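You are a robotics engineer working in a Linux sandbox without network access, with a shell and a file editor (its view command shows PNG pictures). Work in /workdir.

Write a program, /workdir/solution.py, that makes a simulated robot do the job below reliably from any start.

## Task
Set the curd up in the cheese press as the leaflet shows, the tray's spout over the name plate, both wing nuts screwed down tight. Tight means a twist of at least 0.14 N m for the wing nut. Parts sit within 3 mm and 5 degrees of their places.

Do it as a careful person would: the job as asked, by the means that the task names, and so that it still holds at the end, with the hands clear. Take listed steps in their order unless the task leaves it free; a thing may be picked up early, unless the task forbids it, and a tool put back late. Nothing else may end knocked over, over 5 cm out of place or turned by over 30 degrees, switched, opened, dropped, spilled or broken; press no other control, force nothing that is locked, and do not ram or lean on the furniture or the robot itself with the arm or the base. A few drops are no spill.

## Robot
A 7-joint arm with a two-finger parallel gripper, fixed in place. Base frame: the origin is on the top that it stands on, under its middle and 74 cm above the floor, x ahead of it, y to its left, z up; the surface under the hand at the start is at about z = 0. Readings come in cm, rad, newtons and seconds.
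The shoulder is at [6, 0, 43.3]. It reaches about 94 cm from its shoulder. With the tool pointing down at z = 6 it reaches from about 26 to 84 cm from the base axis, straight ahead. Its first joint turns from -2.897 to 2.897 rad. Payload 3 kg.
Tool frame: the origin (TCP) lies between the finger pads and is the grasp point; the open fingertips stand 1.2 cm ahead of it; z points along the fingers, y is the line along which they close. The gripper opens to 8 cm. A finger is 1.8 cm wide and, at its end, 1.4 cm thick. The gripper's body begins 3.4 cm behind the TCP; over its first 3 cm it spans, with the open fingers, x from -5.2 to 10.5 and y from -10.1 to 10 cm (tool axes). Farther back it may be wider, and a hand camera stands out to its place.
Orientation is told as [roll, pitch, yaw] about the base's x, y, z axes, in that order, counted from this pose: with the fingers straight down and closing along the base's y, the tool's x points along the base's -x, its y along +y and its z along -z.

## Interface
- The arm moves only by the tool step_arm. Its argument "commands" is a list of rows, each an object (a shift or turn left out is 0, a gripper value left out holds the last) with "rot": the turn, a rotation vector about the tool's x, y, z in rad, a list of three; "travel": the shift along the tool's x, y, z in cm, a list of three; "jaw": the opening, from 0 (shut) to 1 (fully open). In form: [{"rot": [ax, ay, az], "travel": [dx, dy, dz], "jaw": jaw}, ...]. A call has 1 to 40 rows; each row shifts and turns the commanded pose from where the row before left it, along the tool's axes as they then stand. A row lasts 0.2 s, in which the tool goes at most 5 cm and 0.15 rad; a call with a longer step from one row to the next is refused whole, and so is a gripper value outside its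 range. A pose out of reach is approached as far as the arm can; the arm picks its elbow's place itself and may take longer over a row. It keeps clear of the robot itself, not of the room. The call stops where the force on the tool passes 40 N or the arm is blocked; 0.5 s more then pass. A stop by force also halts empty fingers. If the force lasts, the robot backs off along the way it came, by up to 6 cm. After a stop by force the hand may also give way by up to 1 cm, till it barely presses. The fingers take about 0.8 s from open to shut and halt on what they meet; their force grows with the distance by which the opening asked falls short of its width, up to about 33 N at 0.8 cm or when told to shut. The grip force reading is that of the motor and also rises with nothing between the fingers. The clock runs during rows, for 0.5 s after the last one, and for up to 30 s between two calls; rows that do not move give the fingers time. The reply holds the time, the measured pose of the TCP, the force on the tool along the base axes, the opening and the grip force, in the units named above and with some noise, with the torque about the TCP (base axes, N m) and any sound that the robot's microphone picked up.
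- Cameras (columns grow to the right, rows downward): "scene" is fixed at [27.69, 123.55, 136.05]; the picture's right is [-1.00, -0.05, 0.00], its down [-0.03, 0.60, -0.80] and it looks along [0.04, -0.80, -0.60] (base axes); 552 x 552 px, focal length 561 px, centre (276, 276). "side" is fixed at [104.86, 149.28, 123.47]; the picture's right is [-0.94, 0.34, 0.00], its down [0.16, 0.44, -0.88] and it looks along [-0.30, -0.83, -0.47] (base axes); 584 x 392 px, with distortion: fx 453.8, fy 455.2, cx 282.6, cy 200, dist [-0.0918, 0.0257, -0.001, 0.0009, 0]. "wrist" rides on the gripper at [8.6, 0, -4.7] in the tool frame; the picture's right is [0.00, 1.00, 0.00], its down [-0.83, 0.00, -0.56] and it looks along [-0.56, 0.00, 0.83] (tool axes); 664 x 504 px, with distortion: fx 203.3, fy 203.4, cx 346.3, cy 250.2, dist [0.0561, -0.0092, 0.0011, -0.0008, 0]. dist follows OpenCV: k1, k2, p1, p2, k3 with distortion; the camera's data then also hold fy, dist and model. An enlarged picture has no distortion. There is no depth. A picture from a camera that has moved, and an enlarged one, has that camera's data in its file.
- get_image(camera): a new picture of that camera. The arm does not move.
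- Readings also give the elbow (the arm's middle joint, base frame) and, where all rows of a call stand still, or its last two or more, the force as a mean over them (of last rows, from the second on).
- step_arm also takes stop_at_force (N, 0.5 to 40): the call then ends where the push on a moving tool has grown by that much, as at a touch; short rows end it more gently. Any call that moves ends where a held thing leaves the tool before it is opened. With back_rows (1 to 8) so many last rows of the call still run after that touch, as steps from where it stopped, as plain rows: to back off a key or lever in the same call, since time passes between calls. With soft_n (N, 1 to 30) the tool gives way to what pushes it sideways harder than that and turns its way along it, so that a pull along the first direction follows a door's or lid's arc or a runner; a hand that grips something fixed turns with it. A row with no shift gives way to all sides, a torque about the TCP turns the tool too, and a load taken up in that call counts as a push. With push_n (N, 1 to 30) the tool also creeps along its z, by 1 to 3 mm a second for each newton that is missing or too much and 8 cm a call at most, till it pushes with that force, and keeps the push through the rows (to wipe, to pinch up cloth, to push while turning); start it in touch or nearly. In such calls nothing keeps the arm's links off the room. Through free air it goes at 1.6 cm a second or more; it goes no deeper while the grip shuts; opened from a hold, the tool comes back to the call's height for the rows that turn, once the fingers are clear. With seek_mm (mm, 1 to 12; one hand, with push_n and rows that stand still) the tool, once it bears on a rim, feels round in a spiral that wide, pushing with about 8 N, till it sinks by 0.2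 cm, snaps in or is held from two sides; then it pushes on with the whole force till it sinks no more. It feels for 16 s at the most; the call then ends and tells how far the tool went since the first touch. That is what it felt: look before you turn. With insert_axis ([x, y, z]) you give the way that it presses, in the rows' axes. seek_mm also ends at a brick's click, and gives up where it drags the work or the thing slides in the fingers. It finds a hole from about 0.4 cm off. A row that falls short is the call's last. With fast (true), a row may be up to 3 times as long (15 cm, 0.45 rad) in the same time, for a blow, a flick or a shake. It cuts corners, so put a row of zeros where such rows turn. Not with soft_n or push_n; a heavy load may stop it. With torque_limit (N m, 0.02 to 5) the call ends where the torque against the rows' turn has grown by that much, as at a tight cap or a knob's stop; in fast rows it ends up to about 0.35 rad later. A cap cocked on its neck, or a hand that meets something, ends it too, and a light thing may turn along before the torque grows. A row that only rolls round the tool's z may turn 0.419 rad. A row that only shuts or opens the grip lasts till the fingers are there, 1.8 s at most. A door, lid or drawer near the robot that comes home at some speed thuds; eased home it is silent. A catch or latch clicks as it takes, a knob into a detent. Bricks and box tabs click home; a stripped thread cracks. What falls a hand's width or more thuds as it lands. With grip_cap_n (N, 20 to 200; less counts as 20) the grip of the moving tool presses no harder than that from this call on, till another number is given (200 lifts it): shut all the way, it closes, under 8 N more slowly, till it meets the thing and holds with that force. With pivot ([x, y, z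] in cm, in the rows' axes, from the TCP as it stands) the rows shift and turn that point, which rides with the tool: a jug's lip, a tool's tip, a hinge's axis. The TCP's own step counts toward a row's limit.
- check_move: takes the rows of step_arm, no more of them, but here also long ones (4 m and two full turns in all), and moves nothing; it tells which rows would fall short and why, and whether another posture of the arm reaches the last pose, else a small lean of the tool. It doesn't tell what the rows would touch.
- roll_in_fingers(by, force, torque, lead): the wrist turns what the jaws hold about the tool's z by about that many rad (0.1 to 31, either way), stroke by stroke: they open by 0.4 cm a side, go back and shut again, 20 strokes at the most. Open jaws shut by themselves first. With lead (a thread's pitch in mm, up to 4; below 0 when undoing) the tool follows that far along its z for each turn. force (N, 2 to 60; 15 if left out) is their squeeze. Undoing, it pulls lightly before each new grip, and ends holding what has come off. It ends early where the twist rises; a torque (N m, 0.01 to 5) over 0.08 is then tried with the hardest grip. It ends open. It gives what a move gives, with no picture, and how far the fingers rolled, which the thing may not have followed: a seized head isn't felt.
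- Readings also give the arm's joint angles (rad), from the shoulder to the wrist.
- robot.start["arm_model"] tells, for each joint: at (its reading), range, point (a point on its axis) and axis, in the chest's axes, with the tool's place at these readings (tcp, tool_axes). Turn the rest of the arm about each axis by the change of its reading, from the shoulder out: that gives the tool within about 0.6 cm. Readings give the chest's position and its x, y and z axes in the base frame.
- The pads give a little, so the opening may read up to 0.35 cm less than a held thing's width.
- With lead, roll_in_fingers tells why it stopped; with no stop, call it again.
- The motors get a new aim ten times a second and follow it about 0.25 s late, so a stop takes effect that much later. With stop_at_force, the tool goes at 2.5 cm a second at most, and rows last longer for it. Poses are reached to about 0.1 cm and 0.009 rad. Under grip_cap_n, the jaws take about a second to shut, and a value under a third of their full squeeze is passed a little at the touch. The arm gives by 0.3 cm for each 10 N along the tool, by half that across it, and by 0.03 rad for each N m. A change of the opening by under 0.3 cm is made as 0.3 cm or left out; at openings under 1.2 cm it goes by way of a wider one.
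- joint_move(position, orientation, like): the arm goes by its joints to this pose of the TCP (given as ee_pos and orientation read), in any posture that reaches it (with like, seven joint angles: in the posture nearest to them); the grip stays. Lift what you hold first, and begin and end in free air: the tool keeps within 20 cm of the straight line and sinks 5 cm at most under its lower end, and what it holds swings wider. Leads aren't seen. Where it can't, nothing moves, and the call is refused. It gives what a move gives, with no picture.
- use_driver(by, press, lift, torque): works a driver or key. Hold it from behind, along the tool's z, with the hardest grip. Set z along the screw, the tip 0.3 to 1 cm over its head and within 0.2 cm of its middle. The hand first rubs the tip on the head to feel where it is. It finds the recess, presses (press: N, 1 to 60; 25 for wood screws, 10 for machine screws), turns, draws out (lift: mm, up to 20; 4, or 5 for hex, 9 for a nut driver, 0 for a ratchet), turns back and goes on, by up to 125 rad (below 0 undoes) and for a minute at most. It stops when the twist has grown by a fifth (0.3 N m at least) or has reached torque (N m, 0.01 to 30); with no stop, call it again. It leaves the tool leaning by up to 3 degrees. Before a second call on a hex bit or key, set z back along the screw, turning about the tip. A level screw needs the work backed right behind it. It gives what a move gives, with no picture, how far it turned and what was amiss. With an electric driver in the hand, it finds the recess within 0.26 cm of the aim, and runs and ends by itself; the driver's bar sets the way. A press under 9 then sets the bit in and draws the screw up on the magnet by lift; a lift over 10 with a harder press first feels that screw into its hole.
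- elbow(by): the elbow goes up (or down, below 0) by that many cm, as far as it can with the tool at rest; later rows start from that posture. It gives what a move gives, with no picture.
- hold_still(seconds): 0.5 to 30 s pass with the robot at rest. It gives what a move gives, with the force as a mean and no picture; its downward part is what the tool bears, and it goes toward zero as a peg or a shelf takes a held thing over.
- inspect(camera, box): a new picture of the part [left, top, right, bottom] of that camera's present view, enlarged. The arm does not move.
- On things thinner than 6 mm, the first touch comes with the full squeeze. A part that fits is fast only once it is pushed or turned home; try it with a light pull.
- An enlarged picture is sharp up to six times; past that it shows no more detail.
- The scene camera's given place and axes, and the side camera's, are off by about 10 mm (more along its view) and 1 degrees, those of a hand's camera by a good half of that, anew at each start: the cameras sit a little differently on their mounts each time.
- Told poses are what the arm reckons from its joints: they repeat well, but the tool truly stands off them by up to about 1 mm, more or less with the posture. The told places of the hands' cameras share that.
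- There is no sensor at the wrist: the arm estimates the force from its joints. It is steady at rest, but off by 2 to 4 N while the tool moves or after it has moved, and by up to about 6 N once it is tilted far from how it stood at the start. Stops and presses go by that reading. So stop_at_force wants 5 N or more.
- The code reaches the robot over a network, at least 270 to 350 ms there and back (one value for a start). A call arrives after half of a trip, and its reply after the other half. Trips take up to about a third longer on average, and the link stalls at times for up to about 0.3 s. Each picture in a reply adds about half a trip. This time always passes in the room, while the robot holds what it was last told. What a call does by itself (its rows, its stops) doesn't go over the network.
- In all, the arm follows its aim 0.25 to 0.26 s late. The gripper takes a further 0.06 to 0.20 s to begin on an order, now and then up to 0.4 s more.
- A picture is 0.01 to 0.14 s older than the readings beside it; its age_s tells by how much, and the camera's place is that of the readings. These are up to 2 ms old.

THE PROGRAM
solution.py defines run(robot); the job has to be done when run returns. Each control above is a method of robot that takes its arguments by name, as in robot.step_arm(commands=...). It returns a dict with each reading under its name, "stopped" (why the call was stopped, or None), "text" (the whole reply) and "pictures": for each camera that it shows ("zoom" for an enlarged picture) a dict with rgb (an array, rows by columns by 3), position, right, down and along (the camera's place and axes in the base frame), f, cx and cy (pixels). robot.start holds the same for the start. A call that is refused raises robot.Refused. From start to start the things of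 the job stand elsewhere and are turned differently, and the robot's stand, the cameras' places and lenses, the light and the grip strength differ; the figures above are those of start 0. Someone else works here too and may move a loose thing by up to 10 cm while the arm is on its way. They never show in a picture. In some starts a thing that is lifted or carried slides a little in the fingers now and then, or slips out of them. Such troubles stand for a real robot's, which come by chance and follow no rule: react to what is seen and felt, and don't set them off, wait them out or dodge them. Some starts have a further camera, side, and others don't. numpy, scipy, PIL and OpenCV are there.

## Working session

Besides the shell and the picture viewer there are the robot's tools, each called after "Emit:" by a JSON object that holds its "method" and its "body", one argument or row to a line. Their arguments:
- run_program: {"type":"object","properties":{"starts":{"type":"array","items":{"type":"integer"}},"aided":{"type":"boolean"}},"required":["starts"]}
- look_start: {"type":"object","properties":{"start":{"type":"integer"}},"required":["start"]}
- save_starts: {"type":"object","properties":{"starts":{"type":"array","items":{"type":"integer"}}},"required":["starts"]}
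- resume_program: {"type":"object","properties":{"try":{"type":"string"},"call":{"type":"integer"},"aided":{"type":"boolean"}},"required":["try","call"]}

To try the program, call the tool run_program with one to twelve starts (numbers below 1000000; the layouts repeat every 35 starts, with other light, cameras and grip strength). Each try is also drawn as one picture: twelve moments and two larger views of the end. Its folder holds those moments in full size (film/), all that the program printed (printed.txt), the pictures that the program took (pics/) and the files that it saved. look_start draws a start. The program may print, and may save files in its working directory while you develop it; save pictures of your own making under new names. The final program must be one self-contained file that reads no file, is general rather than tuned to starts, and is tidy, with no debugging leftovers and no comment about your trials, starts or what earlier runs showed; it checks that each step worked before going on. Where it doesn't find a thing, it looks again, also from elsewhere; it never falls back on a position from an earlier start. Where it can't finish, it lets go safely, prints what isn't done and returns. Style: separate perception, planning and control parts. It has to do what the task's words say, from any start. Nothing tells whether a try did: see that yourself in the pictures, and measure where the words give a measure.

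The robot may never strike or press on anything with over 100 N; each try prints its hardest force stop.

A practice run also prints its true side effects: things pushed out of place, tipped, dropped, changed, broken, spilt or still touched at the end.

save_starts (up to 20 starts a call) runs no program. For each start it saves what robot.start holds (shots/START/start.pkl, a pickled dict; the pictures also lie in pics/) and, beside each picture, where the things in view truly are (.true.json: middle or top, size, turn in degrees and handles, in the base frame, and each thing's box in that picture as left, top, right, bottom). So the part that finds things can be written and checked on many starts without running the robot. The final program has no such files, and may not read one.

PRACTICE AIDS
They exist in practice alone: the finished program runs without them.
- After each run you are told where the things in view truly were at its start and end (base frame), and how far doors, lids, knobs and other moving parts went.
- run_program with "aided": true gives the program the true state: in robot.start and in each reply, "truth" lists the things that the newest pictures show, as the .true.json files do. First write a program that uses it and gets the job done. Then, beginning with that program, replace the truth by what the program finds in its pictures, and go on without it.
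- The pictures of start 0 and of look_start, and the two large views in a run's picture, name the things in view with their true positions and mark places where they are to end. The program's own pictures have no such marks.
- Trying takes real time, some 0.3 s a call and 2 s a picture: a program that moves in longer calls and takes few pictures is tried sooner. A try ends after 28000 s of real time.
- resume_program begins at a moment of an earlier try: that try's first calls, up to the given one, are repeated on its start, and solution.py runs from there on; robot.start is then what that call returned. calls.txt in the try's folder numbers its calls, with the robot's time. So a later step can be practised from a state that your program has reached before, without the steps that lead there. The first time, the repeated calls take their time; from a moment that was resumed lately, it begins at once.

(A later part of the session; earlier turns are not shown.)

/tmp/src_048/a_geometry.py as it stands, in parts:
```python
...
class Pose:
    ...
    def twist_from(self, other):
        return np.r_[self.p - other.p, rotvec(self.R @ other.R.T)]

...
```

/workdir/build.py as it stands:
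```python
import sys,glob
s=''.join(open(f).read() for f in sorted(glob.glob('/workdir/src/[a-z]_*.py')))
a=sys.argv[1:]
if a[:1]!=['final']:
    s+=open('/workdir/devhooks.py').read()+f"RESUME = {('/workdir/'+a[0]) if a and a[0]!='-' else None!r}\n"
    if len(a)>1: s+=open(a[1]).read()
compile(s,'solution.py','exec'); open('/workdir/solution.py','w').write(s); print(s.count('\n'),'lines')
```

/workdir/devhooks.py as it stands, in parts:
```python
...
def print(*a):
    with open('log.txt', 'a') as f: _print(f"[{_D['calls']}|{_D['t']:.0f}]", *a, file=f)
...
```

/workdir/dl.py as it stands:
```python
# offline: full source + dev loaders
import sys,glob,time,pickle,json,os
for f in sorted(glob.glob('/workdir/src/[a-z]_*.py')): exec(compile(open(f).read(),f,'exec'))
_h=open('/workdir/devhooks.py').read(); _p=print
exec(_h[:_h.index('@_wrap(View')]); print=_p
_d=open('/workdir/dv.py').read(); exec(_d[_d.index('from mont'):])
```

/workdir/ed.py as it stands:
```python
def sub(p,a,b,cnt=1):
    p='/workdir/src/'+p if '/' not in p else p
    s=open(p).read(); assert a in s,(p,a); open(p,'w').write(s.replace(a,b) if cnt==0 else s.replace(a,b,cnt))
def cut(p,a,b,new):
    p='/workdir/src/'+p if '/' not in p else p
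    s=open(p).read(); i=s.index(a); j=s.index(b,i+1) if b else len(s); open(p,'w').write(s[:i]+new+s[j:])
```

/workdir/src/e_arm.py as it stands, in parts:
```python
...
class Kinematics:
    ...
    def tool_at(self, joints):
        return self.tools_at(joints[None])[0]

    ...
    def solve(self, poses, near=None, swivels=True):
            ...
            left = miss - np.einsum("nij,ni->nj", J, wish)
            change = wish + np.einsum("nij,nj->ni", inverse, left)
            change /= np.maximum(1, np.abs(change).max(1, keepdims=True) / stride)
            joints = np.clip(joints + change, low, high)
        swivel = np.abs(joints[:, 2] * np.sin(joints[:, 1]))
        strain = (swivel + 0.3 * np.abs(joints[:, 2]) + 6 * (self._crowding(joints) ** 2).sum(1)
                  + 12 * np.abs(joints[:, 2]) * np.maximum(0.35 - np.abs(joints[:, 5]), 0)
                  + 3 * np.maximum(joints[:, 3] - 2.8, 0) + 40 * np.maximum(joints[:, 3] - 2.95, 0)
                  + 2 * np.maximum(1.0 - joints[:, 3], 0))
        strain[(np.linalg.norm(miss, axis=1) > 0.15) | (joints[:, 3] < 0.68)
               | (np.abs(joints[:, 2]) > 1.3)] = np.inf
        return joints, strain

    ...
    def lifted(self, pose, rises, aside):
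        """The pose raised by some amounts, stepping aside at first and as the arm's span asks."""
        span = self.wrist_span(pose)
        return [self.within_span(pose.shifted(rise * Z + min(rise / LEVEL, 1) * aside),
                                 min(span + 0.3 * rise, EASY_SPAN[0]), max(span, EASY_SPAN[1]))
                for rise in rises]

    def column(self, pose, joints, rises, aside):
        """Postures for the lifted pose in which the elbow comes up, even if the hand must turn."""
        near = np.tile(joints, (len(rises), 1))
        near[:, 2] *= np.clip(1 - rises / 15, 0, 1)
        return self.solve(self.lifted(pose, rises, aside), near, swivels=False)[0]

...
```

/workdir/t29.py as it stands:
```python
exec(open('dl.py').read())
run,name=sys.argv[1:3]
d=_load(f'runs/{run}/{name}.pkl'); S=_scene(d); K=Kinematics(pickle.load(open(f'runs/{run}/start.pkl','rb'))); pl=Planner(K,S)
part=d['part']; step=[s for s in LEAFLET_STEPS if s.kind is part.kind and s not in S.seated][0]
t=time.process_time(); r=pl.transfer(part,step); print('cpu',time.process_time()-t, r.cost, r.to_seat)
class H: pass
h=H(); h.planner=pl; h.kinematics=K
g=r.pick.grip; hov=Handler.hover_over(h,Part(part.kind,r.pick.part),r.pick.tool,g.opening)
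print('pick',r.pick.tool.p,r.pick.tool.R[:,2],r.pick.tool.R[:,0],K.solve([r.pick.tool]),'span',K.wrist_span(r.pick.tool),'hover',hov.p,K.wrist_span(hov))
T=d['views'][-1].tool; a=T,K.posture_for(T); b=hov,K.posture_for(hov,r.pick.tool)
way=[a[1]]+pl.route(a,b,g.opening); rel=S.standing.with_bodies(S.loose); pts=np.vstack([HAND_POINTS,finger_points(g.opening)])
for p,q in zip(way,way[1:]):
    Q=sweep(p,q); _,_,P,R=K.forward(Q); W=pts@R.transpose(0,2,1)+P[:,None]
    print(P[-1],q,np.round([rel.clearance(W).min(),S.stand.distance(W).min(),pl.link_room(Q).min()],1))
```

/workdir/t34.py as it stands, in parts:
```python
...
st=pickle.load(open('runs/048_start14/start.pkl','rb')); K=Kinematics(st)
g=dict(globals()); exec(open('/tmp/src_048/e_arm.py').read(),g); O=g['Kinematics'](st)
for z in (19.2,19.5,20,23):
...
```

```bash
cd /workdir && cp runs/048_start14/start.pkl /tmp/st.pkl; cat >> t29.py <<'EOF'
if len(sys.argv)>3:
    rises=np.arange(0,30,2.5); Q=K.column(*b,rises,np.zeros(3))
    for r,q,T in zip(rises,Q,K.lifted(b[0],rises,np.zeros(3))): print(r,T.p,q,K.tool_at(q).twist_from(T))
EOF
OMP_NUM_THREADS=1 python3 t29.py 049_start14 exam_547 1
```

```text
cpu 2.6302196920000003 3.9352491732730686 False
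pick [ 33.12 -13.01   2.59] [ 0.64  0.29 -0.71] [0.64 0.29 0.71] (array([[-1.93,  1.27,  0.51,  2.79, -0.4 , -0.48,  1.38]]), array([1.38])) span 30.935943432655485 hover [ 33.12 -13.01   6.59] 27.49306828779142
[ 35.3  -11.81  16.59] [-0.43  0.06 -0.02  2.89 -0.86  0.27 -0.75] [ 1.5  9.7 17.9]
[ 27.91 -15.23  11.37] [-1.64  0.71  0.19  2.93 -1.12 -0.55  2.05] [ 1.5  1.9 15.1]
[ 33.12 -13.01   9.09] [-1.85  1.01  0.48  2.9  -0.71 -0.5   1.8 ] [ 1.5  3.6 12.6]
[ 33.12 -13.01   6.59] [-1.96  1.15  0.58  2.88 -0.38 -0.46  1.43] [ 1.5  4.  12.4]
0.0 [ 33.12 -13.01   6.59] [-1.96  1.15  0.58  2.88 -0.38 -0.46  1.43] [-0. -0.  0.  0.  0. -0.]
2.5 [ 33.12 -13.01   9.09] [-1.85  1.01  0.48  2.9  -0.71 -0.5   1.8 ] [ 0. -0.  0. -0. -0. -0.]
5.0 [ 33.67 -13.69  11.59] [-1.76  0.91  0.39  2.89 -0.96 -0.55  2.05] [-0.98  0.23 -0.82 -0.02 -0.01  0.01]
7.5 [ 35.22 -15.64  14.09] [-1.77  0.87  0.29  2.88 -1.12 -0.55  2.05] [-5.14  1.39 -3.44 -0.08 -0.02  0.06]
10.0 [ 36.39 -17.11  16.59] [-1.64  0.71  0.19  2.93 -1.12 -0.55  2.05] [-8.47  1.88 -5.22 -0.18  0.07  0.14]
12.5 [ 37.28 -18.23  19.09] [-1.15  0.42  0.1   2.97 -0.74 -0.55  2.05] [-5.61 -0.41 -5.04 -0.42  0.24  0.19]
15.0 [ 37.94 -19.07  21.59] [-0.82  0.2   0.    3.01 -0.44 -0.55  2.05] [-1.93 -1.68 -2.09 -0.61  0.23  0.11]
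17.5 [ 38.41 -19.65  24.09] [-0.69  0.17  0.    3.01 -0.26 -0.55  2.05] [-0.55 -0.62 -3.59 -0.63  0.24  0.05]
20.0 [ 38.7  -20.02  26.59] [-0.34 -0.3   0.    2.93  1.01  0.16  1.49] [ 1.33  3.2   2.14 -0.27  0.29 -0.14]
22.5 [ 38.82 -20.17  29.09] [-0.73 -0.25  0.    2.83  1.36  0.73  0.83] [-0.02  0.01  0.01  0.   -0.   -0.  ]
25.0 [ 38.78 -20.13  31.59] [-0.74 -0.34  0.    2.84  1.28  0.75  0.93] [-0.03  0.02  0.1  -0.   -0.01 -0.  ]
27.5 [ 38.59 -19.88  34.09] [-0.57 -0.52  0.    2.91  1.1   0.54  1.3 ] [ 0.8   1.86  1.13 -0.1   0.09 -0.09]
```

```bash
cd /workdir && cat > /tmp/e.py <<'EOF'
exec(open('ed.py').read())
sub('e_arm.py','''                  + 2 * np.maximum(1.0 - joints[:, 3], 0))''','''                  + 2 * np.maximum(1.0 - joints[:, 3], 0) + 4 * np.maximum(-joints[:, 5], 0))''')
EOF
python3 /tmp/e.py; export OMP_NUM_THREADS=1; python3 t29.py 049_start14 exam_547 & python3 t29.py 048_start11 exam_344 1 > /tmp/b.txt; wait; cat /tmp/b.txt; python3 t10.py 1 14 20 3 28 > /tmp/a.txt & python3 t10.py 1 21 8 11 26 > /tmp/b.txt; wait; cat /tmp/a.txt /tmp/b.txt; python3 build.py
```

```text
cpu 2.742578926 5.840545771545872 False
pick [ 33.12 -13.01   2.59] [ 0.64  0.29 -0.71] [0.64 0.29 0.71] (array([[-1.93,  1.27,  0.51,  2.79, -0.4 , -0.48,  1.38]]), array([3.28])) span 30.935943432655485 hover [ 33.12 -13.01   6.59] 27.49306828779142
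[ 35.3  -11.81  16.59] [-0.43  0.06 -0.02  2.89 -0.86  0.27 -0.75] [ 1.5  9.7 17.9]
[ 27.91 -15.23  11.37] [-1.64  0.71  0.19  2.93 -1.12 -0.55  2.05] [ 1.5  1.9 15.1]
[ 33.12 -13.01   9.09] [-1.85  1.01  0.48  2.9  -0.71 -0.5   1.8 ] [ 1.5  3.6 12.6]
[ 33.12 -13.01   6.59] [-1.96  1.15  0.58  2.88 -0.38 -0.46  1.43] [ 1.5  4.  12.4]
cpu 0.937874852 1.6936570092326133 True
pick [30.   17.58  2.86] [ 0.   -0.17 -0.98] [-0.    0.98 -0.17] (array([[ 0.93,  0.68,  0.01,  2.69,  0.89, -0.14,  1.62]]), array([0.6])) span 30.05615545667141 hover [30.   17.58  6.86] 27.6929789924954
[30.01 17.47 13.92] [ 0.63  0.16  0.    2.84 -0.    0.4  -3.14] [ 1.5  8.6 15.9]
[29.77 17.37  8.86] [ 1.06  0.43 -0.15  2.85  0.73 -0.04  1.76] [1.5 4.6 9.7]
[30.   17.58  6.86] [ 1.14  0.53 -0.18  2.77  0.9  -0.01  1.65] [1.5 4.8 6.6]
0.0 [30.   17.58  6.86] [ 1.14  0.53 -0.18  2.77  0.9  -0.01  1.65] [-0.  0. -0. -0. -0.  0.]
2.5 [30.   17.58  9.36] [ 1.06  0.43 -0.15  2.85  0.73 -0.04  1.76] [-0.24 -0.21 -0.5   0.04 -0.01  0.  ]
5.0 [30.   17.58 11.86] [ 1.01  0.34 -0.12  2.91  0.66 -0.06  1.8 ] [-0.61 -0.34 -1.09  0.08 -0.02  0.  ]
7.5 [30.   17.58 14.36] [ 0.94  0.24 -0.09  2.97  0.6  -0.06  1.82] [-0.81 -0.46 -1.75  0.12 -0.03  0.  ]
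10.0 [30.17 17.73 16.86] [ 0.7   0.05 -0.06  2.97  0.13  0.2   2.05] [ 0.26 -0.45 -0.75  0.15  0.07  0.02]
12.5 [30.47 18.   19.36] [ 0.63 -0.08 -0.03  2.97  0.07  0.33  2.05] [ 0.56 -0.79 -0.39  0.15  0.09  0.05]
15.0 [30.57 18.09 21.86] [ 0.59 -0.2   0.    2.97  0.04  0.45  2.05] [ 0.71 -1.08 -0.15  0.15  0.09  0.06]
17.5 [30.48 18.01 24.36] [ 0.58 -0.31  0.    2.97  0.02  0.57  2.05] [ 0.85 -1.29 -0.07  0.14  0.09  0.08]
20.0 [30.19 17.75 26.86] [ 0.57 -0.42  0.    2.97  0.    0.68  2.05] [ 0.95 -1.47 -0.01  0.13  0.08  0.08]
22.5 [30.   17.58 29.36] [ 0.57 -0.51  0.    2.96 -0.01  0.79  2.05] [ 1.03 -1.61  0.03  0.12  0.08  0.09]
25.0 [30.   17.58 31.86] [ 0.57 -0.58  0.    2.93 -0.02  0.88  2.05] [ 1.08 -1.71  0.05  0.12  0.08  0.1 ]
27.5 [30.   17.58 34.36] [ 0.57 -0.64  0.    2.89 -0.03  0.98  2.05] [ 1.12 -1.79  0.06  0.11  0.07  0.1 ]
14  fol(0.1+1.3)[5s] cro(6.6+0.2)>5 was(3.2+1.1) win(1.9+0.3)[6s]>90(1.5+1.3)[4s]P>18 win(2.3+0.6)[5s]>90(0.8+0.6)[6s]P>12(1.3+5.0) 45s
20  fol(0.1+1.3)[4s] cro(4.1+0.2)>5 was(3.2+1.1) win(5.0+0.1)P>66(0.8+0.4)[5s]P>6 win(0.5+0.1)[4s]>0(1.6+4.6) 33s
3  win(0.8+1.0)P>18 win(2.3+0.6)>90(1.0+1.7)[5s]P>24 22s
28  win(0.9+0.5)[6s]P>6 win(0.6+0.2)[5s]>0 21s
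21  win(0.7+0.9)P>12(7.6+0.2) win(0.5+0.1)>0 19s
8  win(3.5+0.3)P>108(0.8+1.0)[7s]P>18 win(2.6+0.6)[4s]>90(0.9+0.5)[8s]P>12 36s
11  win(0.9+0.4)[5s]P>6 win(5.0+0.9)>90(1.1+1.7)[5s]P>24 24s
26  win(5.1+0.7)>90(0.8+1.7)[5s]P>24 win(3.9+0.2) 19s
3178 lines
```

Emit:
{"method": "run_program", "body": {
  "starts": [154,160,116,23,24,25,26,27,28,30,31,33]
}}

```text
start 154: the program ran to its end; ended at 1593 s after 785 calls; force stops 0; side effects: none; picture: runs/050_start154/film.png
truly, at the start (base frame, cm): whey tray middle [40.8, 36.5, 2.3], turned -90.0 degrees; drained curd middle [43.2, 47.5, 3.6], turned 41.0 degrees; cheese mould middle [18.6, 34.3, 4.5], turned -96.0 degrees; follower disc middle [20.1, 52.1, 2.4], turned 81.0 degrees; pressure block middle [43.1, -11.4, 2.6], turned -52.0 degrees; press crossbar middle [17.7, 17.3, 1.9], turned -74.0 degrees; press spring middle [44.6, 3.9, 2.6], turned -57.0 degrees; thick washer middle [35.0, -0.5, 2.3], turned -90.0 degrees; press spring middle [29.7, -0.3, 2.6], turned -127.0 degrees; thick washer middle [35.0, -7.5, 2.3], turned -90.0 degrees; wing nut middle [33.7, -13.0, 2.1], turned -65.0 degrees; yellow t-shirt middle [60.8, 0.5, 3.2], its own corners (two of the hem, then the upper outer ends) [[54.7, 0.2, 0.2], [60.1, 0.7, 0.1], [64.2, -9.6, 0.1], [55.8, 8.3, 0.1]], the middle of its top edge [69.1, -0.4, 0.3], 19% lying open; cheese press bed middle [34.0, 16.5, 9.7], turned -90.0 degrees; grey dairy board middle [32.0, 16.5, 1.3], turned -90.0 degrees; cheese press leaflet middle [64.2, 43.1, 13.3], turned -91.0 degrees
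truly, at the end (base frame, cm): whey tray middle [32.8, 16.6, 4.8], turned -90.0 degrees; drained curd middle [34.0, 16.5, 6.5], turned 51.0 degrees; cheese mould middle [34.0, 16.6, 7.4], turned -115.0 degrees; follower disc middle [34.0, 16.6, 10.5], turned -145.0 degrees; pressure block middle [34.0, 16.6, 11.3], turned -11.0 degrees; press crossbar middle [34.0, 16.6, 13.4], turned -90.0 degrees; press spring middle [33.9, 8.0, 15.5], turned -80.0 degrees; thick washer middle [33.9, 8.0, 17.1], turned 14.0 degrees; press spring middle [34.1, 25.0, 15.5], turned 12.0 degrees; thick washer middle [34.0, 25.0, 17.1], turned 136.0 degrees; wing nut middle [34.0, 25.0, 18.5], turned -149.0 degrees; wing nut middle [34.0, 8.0, 18.5], turned 30.0 degrees; cheese press bed middle [34.0, 16.5, 9.7], turned -90.0 degrees; grey dairy board middle [32.0, 16.5, 1.3], turned -90.0 degrees; cheese press leaflet middle [64.2, 43.1, 13.3], turned -91.0 degrees

start 160: the program ran to its end; ended at 2105 s after 1009 calls; force stops 0; side effects: none; picture: runs/050_start160/film.png
truly, at the start (base frame, cm): whey tray middle [40.8, 36.5, 2.3], turned -90.0 degrees; drained curd middle [26.3, 35.3, 3.6], turned 52.0 degrees; cheese mould middle [14.8, 33.1, 4.3], turned -112.0 degrees; follower disc middle [16.5, 52.9, 2.2], turned -66.0 degrees; pressure block middle [44.7, -15.9, 2.6], turned -12.0 degrees; press crossbar middle [20.5, 16.5, 1.9], turned -90.0 degrees; press spring middle [44.9, 4.5, 2.6], turned -173.0 degrees; thick washer middle [35.0, -0.5, 2.3], turned -90.0 degrees; press spring middle [44.9, -0.7, 2.6], turned -48.0 degrees; thick washer middle [35.0, -7.5, 2.3], turned -90.0 degrees; wing nut middle [15.5, 19.1, 1.2], turned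 82.0 degrees; wing nut middle [25.5, -9.5, 2.3], turned -90.0 degrees; yellow t-shirt middle [60.8, 0.5, 3.2], its own corners (two of the hem, then the upper outer ends) [[54.7, 0.2, 0.2], [60.1, 0.7, 0.1], [64.2, -9.6, 0.1], [55.8, 8.3, 0.1]], the middle of its top edge [69.1, -0.4, 0.3], 19% lying open; cheese press bed middle [34.0, 16.5, 9.7], turned -90.0 degrees; cheese press leaflet middle [62.8, 34.4, 13.3], turned -87.0 degrees; grey dairy board middle [32.0, 16.5, 1.3], turned -90.0 degrees
truly, at the end (base frame, cm): whey tray middle [32.9, 16.4, 4.8], turned -90.0 degrees; drained curd middle [34.1, 16.3, 6.5], turned 173.0 degrees; cheese mould middle [34.2, 16.3, 7.4], turned 158.0 degrees; follower disc middle [34.1, 16.4, 10.5], turned -23.0 degrees; pressure block middle [34.1, 16.5, 11.3], turned 67.0 degrees; press crossbar middle [34.0, 16.6, 13.4], turned -90.0 degrees; press spring middle [34.0, 25.1, 15.5], turned 152.0 degrees; thick washer middle [34.1, 8.0, 17.1], turned 7.0 degrees; press spring middle [34.0, 8.1, 15.5], turned -17.0 degrees; thick washer middle [34.0, 25.0, 17.1], turned 143.0 degrees; wing nut middle [34.0, 8.0, 18.5], turned 14.0 degrees; wing nut middle [34.0, 25.0, 18.5], turned -178.0 degrees; cheese press bed middle [34.0, 16.5, 9.7], turned -90.0 degrees; grey dairy board middle [32.0, 16.5, 1.3], turned -90.0 degrees; cheese press leaflet middle [62.8, 34.4, 13.3], turned -87.0 degrees

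start 116: the program ran to its end; ended at 1580 s after 780 calls; force stops 0; side effects: none; picture: runs/050_start116/film.png
truly, at the start (base frame, cm): whey tray middle [35.8, 61.5, 2.3], turned -90.0 degrees; drained curd middle [25.5, 71.0, 3.6], turned -90.0 degrees; cheese mould middle [35.2, 74.7, 4.5], turned -14.0 degrees; follower disc middle [7.5, 69.3, 1.6], turned -86.0 degrees; pressure block middle [41.7, 11.3, 2.6], turned -137.0 degrees; press crossbar middle [13.8, 44.0, 1.9], turned 72.0 degrees; press spring middle [45.0, 52.3, 1.4], turned -62.0 degrees; thick washer middle [30.0, 24.5, 2.3], turned -90.0 degrees; press spring middle [34.7, 22.2, 2.6], turned 115.0 degrees; thick washer middle [30.0, 17.5, 2.3], turned -90.0 degrees; wing nut middle [28.7, 8.3, 2.1], turned -8.0 degrees; wing nut middle [22.1, 10.4, 2.1], turned -63.0 degrees; cheese press bed middle [29.0, 41.5, 9.7], turned -90.0 degrees; grey dairy board middle [27.0, 41.5, 1.3], turned -90.0 degrees; yellow t-shirt middle [55.8, 25.5, 3.2], its own corners (two of the hem, then the upper outer ends) [[49.7, 25.2, 0.2], [55.1, 25.7, 0.1], [59.2, 15.4, 0.1], [50.8, 33.3, 0.1]], the middle of its top edge [64.1, 24.6, 0.3], 19% lying open
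truly, at the end (base frame, cm): whey tray middle [27.8, 41.6, 4.8], turned -90.0 degrees; drained curd middle [28.9, 41.5, 6.5], turned -56.0 degrees; cheese mould middle [28.9, 41.6, 7.4], turned 167.0 degrees; follower disc middle [28.9, 41.6, 10.5], turned -20.0 degrees; pressure block middle [28.9, 41.7, 11.3], turned -128.0 degrees; press crossbar middle [28.9, 41.6, 13.4], turned 90.0 degrees; press spring middle [28.9, 50.1, 15.5], turned -156.0 degrees; thick washer middle [29.0, 33.0, 17.1], turned 165.0 degrees; press spring middle [29.0, 33.1, 15.5], turned 169.0 degrees; thick washer middle [29.0, 50.0, 17.1], turned -118.0 degrees; wing nut middle [29.0, 33.0, 18.5], turned -4.0 degrees; wing nut middle [29.0, 50.0, 18.5], turned 89.0 degrees; cheese press bed middle [29.0, 41.5, 9.7], turned -90.0 degrees; grey dairy board middle [27.0, 41.5, 1.3], turned -90.0 degrees; cheese press leaflet middle [57.7, 67.5, 13.3], turned -90.0 degrees

start 23: the program ran to its end; ended at 1426 s after 695 calls; force stops 0; side effects: none; picture: runs/050_start23/film.png
truly, at the start (base frame, cm): whey tray middle [40.8, 61.5, 2.3], turned -90.0 degrees; drained curd middle [40.7, 71.2, 3.6], turned -177.0 degrees; cheese mould middle [23.5, 59.5, 4.5], turned -90.0 degrees; follower disc middle [21.5, 74.7, 2.8], turned 166.0 degrees; pressure block middle [51.2, 16.1, 1.8], turned -90.0 degrees; press crossbar middle [13.1, 51.1, 0.7], turned -95.0 degrees; press spring middle [46.2, 42.2, 2.6], turned 136.0 degrees; thick washer middle [35.0, 24.5, 2.3], turned -90.0 degrees; press spring middle [45.6, 35.7, 2.6], turned 78.0 degrees; thick washer middle [35.0, 17.5, 2.3], turned -90.0 degrees; wing nut middle [21.6, 38.2, 2.1], turned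 16.0 degrees; wing nut middle [25.5, 15.5, 2.3], turned -90.0 degrees; yellow t-shirt middle [60.8, 25.5, 3.2], its own corners (two of the hem, then the upper outer ends) [[54.7, 25.2, 0.2], [60.1, 25.7, 0.1], [64.2, 15.4, 0.1], [55.8, 33.3, 0.1]], the middle of its top edge [69.1, 24.6, 0.3], 19% lying open; cheese press bed middle [34.0, 41.5, 9.7], turned -90.0 degrees; grey dairy board middle [32.0, 41.5, 1.3], turned -90.0 degrees; cheese press leaflet middle [60.2, 57.8, 13.3], turned -88.0 degrees
truly, at the end (base frame, cm): whey tray middle [32.8, 41.5, 4.8], turned -90.0 degrees; drained curd middle [34.0, 41.4, 6.5], turned 34.0 degrees; cheese mould middle [34.1, 41.6, 7.4], turned 1.0 degrees; follower disc middle [34.0, 41.6, 10.5], turned 41.0 degrees; pressure block middle [34.0, 41.6, 11.3], turned -90.0 degrees; press crossbar middle [34.1, 41.5, 13.4], turned -90.0 degrees; press spring middle [34.0, 33.0, 15.5], turned -128.0 degrees; thick washer middle [34.0, 50.0, 17.1], turned -173.0 degrees; press spring middle [34.0, 50.0, 15.5], turned 144.0 degrees; thick washer middle [34.0, 33.0, 17.1], turned -6.0 degrees; wing nut middle [34.0, 50.0, 18.5], turned -91.0 degrees; wing nut middle [34.0, 33.0, 18.5], turned 179.0 degrees; cheese press bed middle [34.0, 41.5, 9.7], turned -90.0 degrees; grey dairy board middle [32.0, 41.5, 1.3], turned -90.0 degrees; cheese press leaflet middle [60.2, 57.8, 13.3], turned -88.0 degrees

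start 24: the program ran to its end; ended at 1429 s after 680 calls; force stops 0; side effects: none; picture: runs/050_start24/film.png
truly, at the start (base frame, cm): whey tray middle [40.8, 51.5, 2.3], turned -90.0 degrees; drained curd middle [30.6, 64.8, 3.6], turned -73.0 degrees; cheese mould middle [19.4, 48.2, 4.5], turned -15.0 degrees; follower disc middle [13.6, 60.0, 2.2], turned 3.0 degrees; pressure block middle [43.0, 2.0, 2.6], turned -90.0 degrees; press crossbar middle [15.2, 26.8, 1.8], turned -142.0 degrees; press spring middle [47.6, 30.4, 2.6], turned 142.0 degrees; thick washer middle [35.0, 14.5, 2.3], turned -90.0 degrees; press spring middle [45.2, 14.7, 2.6], turned -136.0 degrees; thick washer middle [35.0, 7.5, 2.3], turned -90.0 degrees; wing nut middle [30.2, 4.6, 2.1], turned -148.0 degrees; wing nut middle [25.5, 5.5, 2.3], turned -90.0 degrees; yellow t-shirt middle [60.8, 15.5, 3.2], its own corners (two of the hem, then the upper outer ends) [[54.7, 15.2, 0.2], [60.1, 15.7, 0.1], [64.2, 5.4, 0.1], [55.8, 23.3, 0.1]], the middle of its top edge [69.1, 14.6, 0.3], 19% lying open; cheese press bed middle [34.0, 31.5, 9.7], turned -90.0 degrees; grey dairy board middle [32.0, 31.5, 1.3], turned -90.0 degrees; folded green t-shirt middle [59.5, -17.0, 3.1], turned 91.0 degrees
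truly, at the end (base frame, cm): whey tray middle [32.8, 31.5, 4.8], turned -90.0 degrees; drained curd middle [33.9, 31.6, 6.5], turned -95.0 degrees; cheese mould middle [34.0, 31.6, 7.4], turned 131.0 degrees; follower disc middle [33.9, 31.6, 10.5], turned 127.0 degrees; pressure block middle [33.9, 31.7, 11.3], turned -32.0 degrees; press crossbar middle [34.0, 31.5, 13.4], turned -90.0 degrees; press spring middle [34.0, 40.0, 15.5], turned -79.0 degrees; thick washer middle [34.0, 40.0, 17.1], turned -135.0 degrees; press spring middle [34.0, 23.0, 15.5], turned -43.0 degrees; thick washer middle [34.0, 23.0, 17.1], turned -128.0 degrees; wing nut middle [34.0, 40.0, 18.5], turned 75.0 degrees; wing nut middle [34.0, 23.0, 18.5], turned 107.0 degrees; cheese press bed middle [34.0, 31.5, 9.7], turned -90.0 degrees; grey dairy board middle [32.0, 31.5, 1.3], turned -90.0 degrees; cheese press leaflet middle [60.2, 56.6, 13.3], turned -89.0 degrees

start 25: the program ran to its end; ended at 1496 s after 761 calls; force stops 0; side effects: none; picture: runs/050_start25/film.png
truly, at the start (base frame, cm): whey tray middle [65.3, 7.6, 2.3], turned -135.0 degrees; drained curd middle [72.3, 14.9, 3.6], turned 25.0 degrees; cheese mould middle [52.7, 20.4, 4.5], turned 38.0 degrees; follower disc middle [56.6, 35.2, 2.6], turned -97.0 degrees; pressure block middle [30.1, -31.2, 2.6], turned 7.0 degrees; press crossbar middle [36.8, 7.8, 1.9], turned -135.0 degrees; press spring middle [53.4, -7.6, 2.6], turned 44.0 degrees; thick washer middle [35.0, -14.5, 2.3], turned -135.0 degrees; press spring middle [50.1, -15.6, 2.6], turned -138.0 degrees; thick washer middle [30.1, -19.4, 2.3], turned -135.0 degrees; wing nut middle [26.9, 5.5, 1.0], turned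 0.0 degrees; wing nut middle [21.9, -14.1, 2.3], turned -135.0 degrees; yellow t-shirt middle [53.9, -32.0, 3.2], its own corners (two of the hem, then the upper outer ends) [[49.5, -27.9, 0.2], [53.6, -31.3, 0.1], [49.2, -41.5, 0.1], [55.9, -23.0, 0.1]], the middle of its top edge [59.2, -38.6, 0.3], 19% lying open; folded green t-shirt middle [30.0, -54.1, 3.1], turned 46.0 degrees; folded blue t-shirt middle [29.1, -53.7, 1.0], turned 44.0 degrees; cheese press bed middle [46.3, -1.8, 9.7], turned -135.0 degrees
truly, at the end (base frame, cm): whey tray middle [45.4, -0.9, 4.8], turned -135.0 degrees; drained curd middle [46.3, -1.6, 6.5], turned -9.0 degrees; cheese mould middle [46.3, -1.7, 7.4], turned 8.0 degrees; follower disc middle [46.2, -1.8, 10.5], turned -52.0 degrees; pressure block middle [46.2, -1.8, 11.3], turned 87.0 degrees; press crossbar middle [46.4, -1.7, 13.4], turned 45.0 degrees; press spring middle [52.3, 4.3, 15.5], turned 88.0 degrees; thick washer middle [40.2, -7.7, 17.1], turned 91.0 degrees; press spring middle [40.3, -7.7, 15.5], turned -126.0 degrees; thick washer middle [52.3, 4.3, 17.1], turned 174.0 degrees; wing nut middle [40.3, -7.8, 18.5], turned 44.0 degrees; wing nut middle [52.3, 4.2, 18.5], turned -46.0 degrees; cheese press bed middle [46.3, -1.8, 9.7], turned -135.0 degrees; grey dairy board middle [44.9, -0.4, 1.3], turned -135.0 degrees; cheese press leaflet middle [76.3, -9.5, 13.3], turned -132.0 degrees

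start 26: the program ran to its end; ended at 1485 s after 724 calls; force stops 0; side effects: none; picture: runs/050_start26/film.png
truly, at the start (base frame, cm): whey tray middle [72.3, 14.7, 2.3], turned -135.0 degrees; drained curd middle [67.7, 29.1, 3.6], turned 71.0 degrees; cheese mould middle [61.3, 20.7, 4.5], turned -133.0 degrees; follower disc middle [60.7, 39.3, 2.6], turned -93.0 degrees; pressure block middle [41.5, -23.1, 2.6], turned -52.0 degrees; press crossbar middle [42.6, 18.0, 1.9], turned -155.0 degrees; press spring middle [61.6, -2.9, 2.6], turned 7.0 degrees; thick washer middle [42.1, -7.4, 2.3], turned -135.0 degrees; press spring middle [54.5, -10.4, 2.6], turned -96.0 degrees; thick washer middle [37.1, -12.4, 2.3], turned -135.0 degrees; wing nut middle [48.2, 13.2, 2.1], turned 44.0 degrees; wing nut middle [29.0, -7.1, 2.3], turned -135.0 degrees; cheese press bed middle [53.4, 5.3, 9.7], turned -135.0 degrees; grey dairy board middle [52.0, 6.7, 1.3], turned -135.0 degrees; yellow t-shirt middle [61.0, -25.0, 3.2], its own corners (two of the hem, then the upper outer ends) [[56.5, -20.9, 0.2], [60.7, -24.3, 0.1], [56.3, -34.5, 0.1], [63.0, -15.9, 0.1]], the middle of its top edge [66.3, -31.5, 0.3], 19% lying open
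truly, at the end (base frame, cm): whey tray middle [52.0, 6.5, 5.1], turned -133.0 degrees; drained curd middle [53.1, 5.5, 6.7], turned 63.0 degrees; cheese mould middle [53.1, 5.4, 7.6], turned -67.0 degrees; follower disc middle [53.3, 5.2, 10.6], turned -38.0 degrees; pressure block middle [53.4, 5.1, 11.4], turned -168.0 degrees; press crossbar middle [53.5, 5.3, 13.5], turned 45.0 degrees; press spring middle [47.5, -0.7, 15.6], turned -72.0 degrees; thick washer middle [47.4, -0.8, 17.2], turned 56.0 degrees; press spring middle [59.5, 11.3, 15.6], turned 64.0 degrees; thick washer middle [59.4, 11.4, 17.2], turned -29.0 degrees; wing nut middle [47.4, -0.7, 18.5], turned -136.0 degrees; wing nut middle [59.4, 11.3, 18.5], turned 135.0 degrees; cheese press bed middle [53.4, 5.3, 9.7], turned -135.0 degrees; grey dairy board middle [52.0, 6.7, 1.3], turned -135.0 degrees; cheese press leaflet middle [93.2, 5.9, 13.3], turned -139.0 degrees

start 27: the program ran to its end; ended at 1479 s after 714 calls; force stops 0; side effects: none; picture: runs/050_start27/film.png
truly, at the start (base frame, cm): whey tray middle [31.7, 62.1, 2.3], turned -164.0 degrees; drained curd middle [35.2, 75.1, 3.6], turned -127.0 degrees; cheese mould middle [13.1, 56.4, 4.5], turned 99.0 degrees; follower disc middle [12.7, 77.0, 2.4], turned -15.0 degrees; pressure block middle [40.4, 10.0, 2.6], turned -152.0 degrees; press crossbar middle [16.9, 40.2, 1.9], turned -98.0 degrees; press spring middle [38.3, 22.0, 2.6], turned 32.0 degrees; thick washer middle [30.0, 24.5, 2.3], turned -90.0 degrees; press spring middle [45.0, 30.6, 0.8], turned 91.0 degrees; thick washer middle [30.0, 17.5, 2.3], turned -90.0 degrees; wing nut middle [22.3, 6.7, 1.0], turned 104.0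 degrees; wing nut middle [20.5, 15.5, 2.3], turned -90.0 degrees; yellow t-shirt middle [55.8, 25.5, 3.2], its own corners (two of the hem, then the upper outer ends) [[49.7, 25.2, 0.2], [55.1, 25.8, 0.1], [59.2, 15.4, 0.1], [50.8, 33.3, 0.1]], the middle of its top edge [64.1, 24.6, 0.3], 19% lying open; folded green t-shirt middle [54.5, -7.0, 3.1], turned 91.0 degrees; folded blue t-shirt middle [53.5, -7.4, 1.0], turned 89.0 degrees
truly, at the end (base frame, cm): whey tray middle [27.8, 41.5, 4.8], turned -90.0 degrees; drained curd middle [29.0, 41.5, 6.5], turned 51.0 degrees; cheese mould middle [29.0, 41.4, 7.4], turned 99.0 degrees; follower disc middle [29.1, 41.5, 10.5], turned 133.0 degrees; pressure block middle [29.1, 41.6, 11.3], turned -117.0 degrees; press crossbar middle [29.0, 41.4, 13.4], turned 90.0 degrees; press spring middle [29.0, 50.1, 15.5], turned 137.0 degrees; thick washer middle [29.0, 33.1, 17.1], turned 145.0 degrees; press spring middle [28.9, 33.1, 15.5], turned 53.0 degrees; thick washer middle [28.9, 50.0, 17.1], turned -179.0 degrees; wing nut middle [29.0, 50.0, 18.5], turned 0.0 degrees; wing nut middle [29.0, 33.0, 18.5], turned -1.0 degrees; cheese press bed middle [29.0, 41.5, 9.7], turned -90.0 degrees; grey dairy board middle [27.0, 41.5, 1.3], turned -90.0 degrees; cheese press leaflet middle [57.8, 62.1, 13.3], turned -93.0 degrees

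start 28: the program ran to its end; ended at 1333 s after 650 calls; force stops 0; side effects: none; picture: runs/050_start28/film.png
truly, at the start (base frame, cm): whey tray middle [40.8, 56.5, 2.3], turned -90.0 degrees; drained curd middle [40.2, 69.5, 3.6], turned 178.0 degrees; cheese mould middle [18.5, 54.2, 4.5], turned -29.0 degrees; follower disc middle [16.2, 67.1, 2.8], turned -23.0 degrees; pressure block middle [51.2, 6.2, 1.8], turned 98.0 degrees; press crossbar middle [16.2, 39.9, 1.9], turned 136.0 degrees; press spring middle [46.9, 31.3, 2.6], turned 148.0 degrees; thick washer middle [35.0, 19.5, 2.3], turned -90.0 degrees; press spring middle [46.4, 17.9, 2.6], turned -14.0 degrees; thick washer middle [35.0, 12.5, 2.3], turned -90.0 degrees; wing nut middle [30.3, 10.6, 2.1], turned 90.0 degrees; wing nut middle [25.5, 10.5, 2.3], turned -90.0 degrees; cheese press bed middle [34.0, 36.5, 9.7], turned -90.0 degrees; grey dairy board middle [32.0, 36.5, 1.3], turned -90.0 degrees; cheese press leaflet middle [62.5, 51.4, 13.3], turned -91.0 degrees
truly, at the end (base frame, cm): whey tray middle [32.9, 36.5, 4.8], turned -90.0 degrees; drained curd middle [33.9, 36.6, 6.5], turned 38.0 degrees; cheese mould middle [34.1, 36.5, 7.4], turned -148.0 degrees; follower disc middle [34.1, 36.6, 10.5], turned -30.0 degrees; pressure block middle [34.0, 36.6, 11.3], turned 162.0 degrees; press crossbar middle [34.0, 36.6, 13.4], turned 90.0 degrees; press spring middle [34.0, 45.1, 15.5], turned -168.0 degrees; thick washer middle [34.0, 45.0, 17.1], turned -180.0 degrees; press spring middle [34.0, 28.0, 15.5], turned 83.0 degrees; thick washer middle [34.0, 28.0, 17.1], turned -140.0 degrees; wing nut middle [34.0, 45.0, 18.5], turned 61.0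 degrees; wing nut middle [34.0, 28.0, 18.5], turned -73.0 degrees; cheese press bed middle [34.0, 36.5, 9.7], turned -90.0 degrees; grey dairy board middle [32.0, 36.5, 1.3], turned -90.0 degrees; cheese press leaflet middle [62.5, 51.4, 13.3], turned -91.0 degrees

start 30: the program ran to its end; ended at 1460 s after 699 calls; force stops 0; side effects: none; picture: runs/050_start30/film.png
truly, at the start (base frame, cm): whey tray middle [40.8, 56.5, 2.3], turned -90.0 degrees; drained curd middle [36.8, 66.5, 3.6], turned -80.0 degrees; cheese mould middle [21.7, 57.7, 4.5], turned -137.0 degrees; follower disc middle [14.1, 69.3, 2.3], turned 59.0 degrees; pressure block middle [46.8, 6.3, 2.6], turned 165.0 degrees; press crossbar middle [17.9, 34.4, 1.9], turned 43.0 degrees; press spring middle [46.6, 32.8, 2.6], turned -165.0 degrees; thick washer middle [35.0, 19.5, 2.3], turned -90.0 degrees; press spring middle [45.5, 43.0, 2.6], turned -88.0 degrees; thick washer middle [35.0, 12.5, 2.3], turned -90.0 degrees; wing nut middle [37.6, 7.7, 2.1], turned -4.0 degrees; wing nut middle [26.5, 7.2, 2.1], turned 160.0 degrees; cheese press bed middle [34.0, 36.5, 9.7], turned -90.0 degrees; grey dairy board middle [32.0, 36.5, 1.3], turned -90.0 degrees; cheese press leaflet middle [61.8, 54.1, 13.3], turned -89.0 degrees
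truly, at the end (base frame, cm): whey tray middle [32.8, 36.5, 4.8], turned -90.0 degrees; drained curd middle [34.0, 36.5, 6.5], turned -108.0 degrees; cheese mould middle [34.0, 36.5, 7.4], turned -96.0 degrees; follower disc middle [34.0, 36.5, 10.5], turned 18.0 degrees; pressure block middle [34.1, 36.5, 11.3], turned 78.0 degrees; press crossbar middle [34.0, 36.4, 13.4], turned 90.0 degrees; press spring middle [34.0, 45.1, 15.5], turned -128.0 degrees; thick washer middle [34.0, 28.1, 17.1], turned 133.0 degrees; press spring middle [34.1, 28.1, 15.5], turned -52.0 degrees; thick washer middle [34.0, 44.9, 17.1], turned -122.0 degrees; wing nut middle [34.0, 28.0, 18.5], turned -95.0 degrees; wing nut middle [34.0, 45.0, 18.5], turned 0.0 degrees; cheese press bed middle [34.0, 36.5, 9.7], turned -90.0 degrees; grey dairy board middle [32.0, 36.5, 1.3], turned -90.0 degrees; cheese press leaflet middle [61.8, 54.1, 13.3], turned -89.0 degrees

start 31: the program ran to its end; ended at 1381 s after 672 calls; force stops 0; side effects: none; picture: runs/050_start31/film.png
truly, at the start (base frame, cm): whey tray middle [40.8, 61.5, 2.3], turned -90.0 degrees; drained curd middle [34.0, 72.2, 3.6], turned 35.0 degrees; cheese mould middle [26.7, 58.9, 4.5], turned 11.0 degrees; follower disc middle [13.4, 67.7, 2.2], turned 8.0 degrees; pressure block middle [47.8, 15.7, 2.6], turned 55.0 degrees; press crossbar middle [16.1, 42.7, 1.9], turned -167.0 degrees; press spring middle [45.4, 45.6, 2.6], turned 178.0 degrees; thick washer middle [35.0, 24.5, 2.3], turned -90.0 degrees; press spring middle [30.5, 26.6, 2.6], turned 146.0 degrees; thick washer middle [35.0, 17.5, 2.3], turned -90.0 degrees; wing nut middle [29.1, 9.0, 2.0], turned 64.0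 degrees; wing nut middle [25.5, 15.5, 2.3], turned -90.0 degrees; cheese press bed middle [34.0, 41.5, 9.7], turned -90.0 degrees; grey dairy board middle [32.0, 41.5, 1.3], turned -90.0 degrees
truly, at the end (base frame, cm): whey tray middle [32.8, 41.5, 4.8], turned -90.0 degrees; drained curd middle [34.1, 41.6, 6.5], turned -89.0 degrees; cheese mould middle [34.1, 41.6, 7.4], turned 68.0 degrees; follower disc middle [34.0, 41.5, 10.5], turned 71.0 degrees; pressure block middle [34.0, 41.5, 11.3], turned -92.0 degrees; press crossbar middle [33.9, 41.5, 13.4], turned -90.0 degrees; press spring middle [34.0, 33.1, 15.5], turned -97.0 degrees; thick washer middle [34.1, 33.0, 17.1], turned -1.0 degrees; press spring middle [34.1, 50.1, 15.5], turned -88.0 degrees; thick washer middle [34.0, 50.0, 17.1], turned 154.0 degrees; wing nut middle [34.0, 50.0, 18.5], turned 0.0 degrees; wing nut middle [34.0, 33.0, 18.5], turned -167.0 degrees; cheese press bed middle [34.0, 41.5, 9.7], turned -90.0 degrees; grey dairy board middle [32.0, 41.5, 1.3], turned -90.0 degrees; cheese press leaflet middle [60.4, 64.3, 13.3], turned -87.0 degrees

start 33: the program ran to its end; ended at 1461 s after 734 calls; force stops 0; side effects: none; picture: runs/050_start33/film.png
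truly, at the start (base frame, cm): whey tray middle [72.5, 20.5, 2.3], turned 55.0 degrees; drained curd middle [80.3, 32.2, 3.6], turned -150.0 degrees; cheese mould middle [55.8, 32.0, 4.5], turned 142.0 degrees; follower disc middle [73.7, 42.6, 2.4], turned 130.0 degrees; pressure block middle [44.5, -19.0, 2.6], turned 73.0 degrees; press crossbar middle [41.7, 17.4, 1.9], turned -134.0 degrees; press spring middle [64.1, -6.2, 1.4], turned 173.0 degrees; thick washer middle [45.6, -3.9, 2.3], turned -135.0 degrees; press spring middle [43.7, -0.6, 2.6], turned -158.0 degrees; thick washer middle [40.7, -8.8, 2.3], turned -135.0 degrees; wing nut middle [37.6, -11.4, 2.1], turned -42.0 degrees; wing nut middle [32.5, -3.5, 2.3], turned -135.0 degrees; cheese press bed middle [56.9, 8.8, 9.7], turned -135.0 degrees; grey dairy board middle [55.5, 10.3, 1.3], turned -135.0 degrees; yellow t-shirt middle [64.5, -21.5, 3.2], its own corners (two of the hem, then the upper outer ends) [[60.1, -17.3, 0.2], [64.2, -20.7, 0.1], [59.8, -30.9, 0.1], [66.5, -12.4, 0.1]], the middle of its top edge [69.8, -28.0, 0.3], 19% lying open
truly, at the end (base frame, cm): whey tray middle [56.2, 9.7, 4.8], turned -135.0 degrees; drained curd middle [57.0, 8.9, 6.5], turned 79.0 degrees; cheese mould middle [57.1, 8.9, 7.4], turned -82.0 degrees; follower disc middle [57.1, 8.9, 10.5], turned -49.0 degrees; pressure block middle [57.1, 8.8, 11.3], turned -54.0 degrees; press crossbar middle [56.9, 8.8, 13.4], turned -135.0 degrees; press spring middle [62.9, 14.8, 15.5], turned 172.0 degrees; thick washer middle [50.9, 2.9, 17.1], turned 90.0 degrees; press spring middle [51.0, 2.9, 15.5], turned -68.0 degrees; thick washer middle [63.0, 14.8, 17.1], turned 162.0 degrees; wing nut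 middle [63.0, 14.8, 18.5], turned -46.0 degrees; wing nut middle [50.9, 2.8, 18.5], turned 149.0 degrees; cheese press bed middle [56.9, 8.8, 9.7], turned -135.0 degrees; grey dairy board middle [55.5, 10.3, 1.3], turned -135.0 degrees; cheese press leaflet middle [93.9, 7.9, 13.3], turned -132.0 degrees
```

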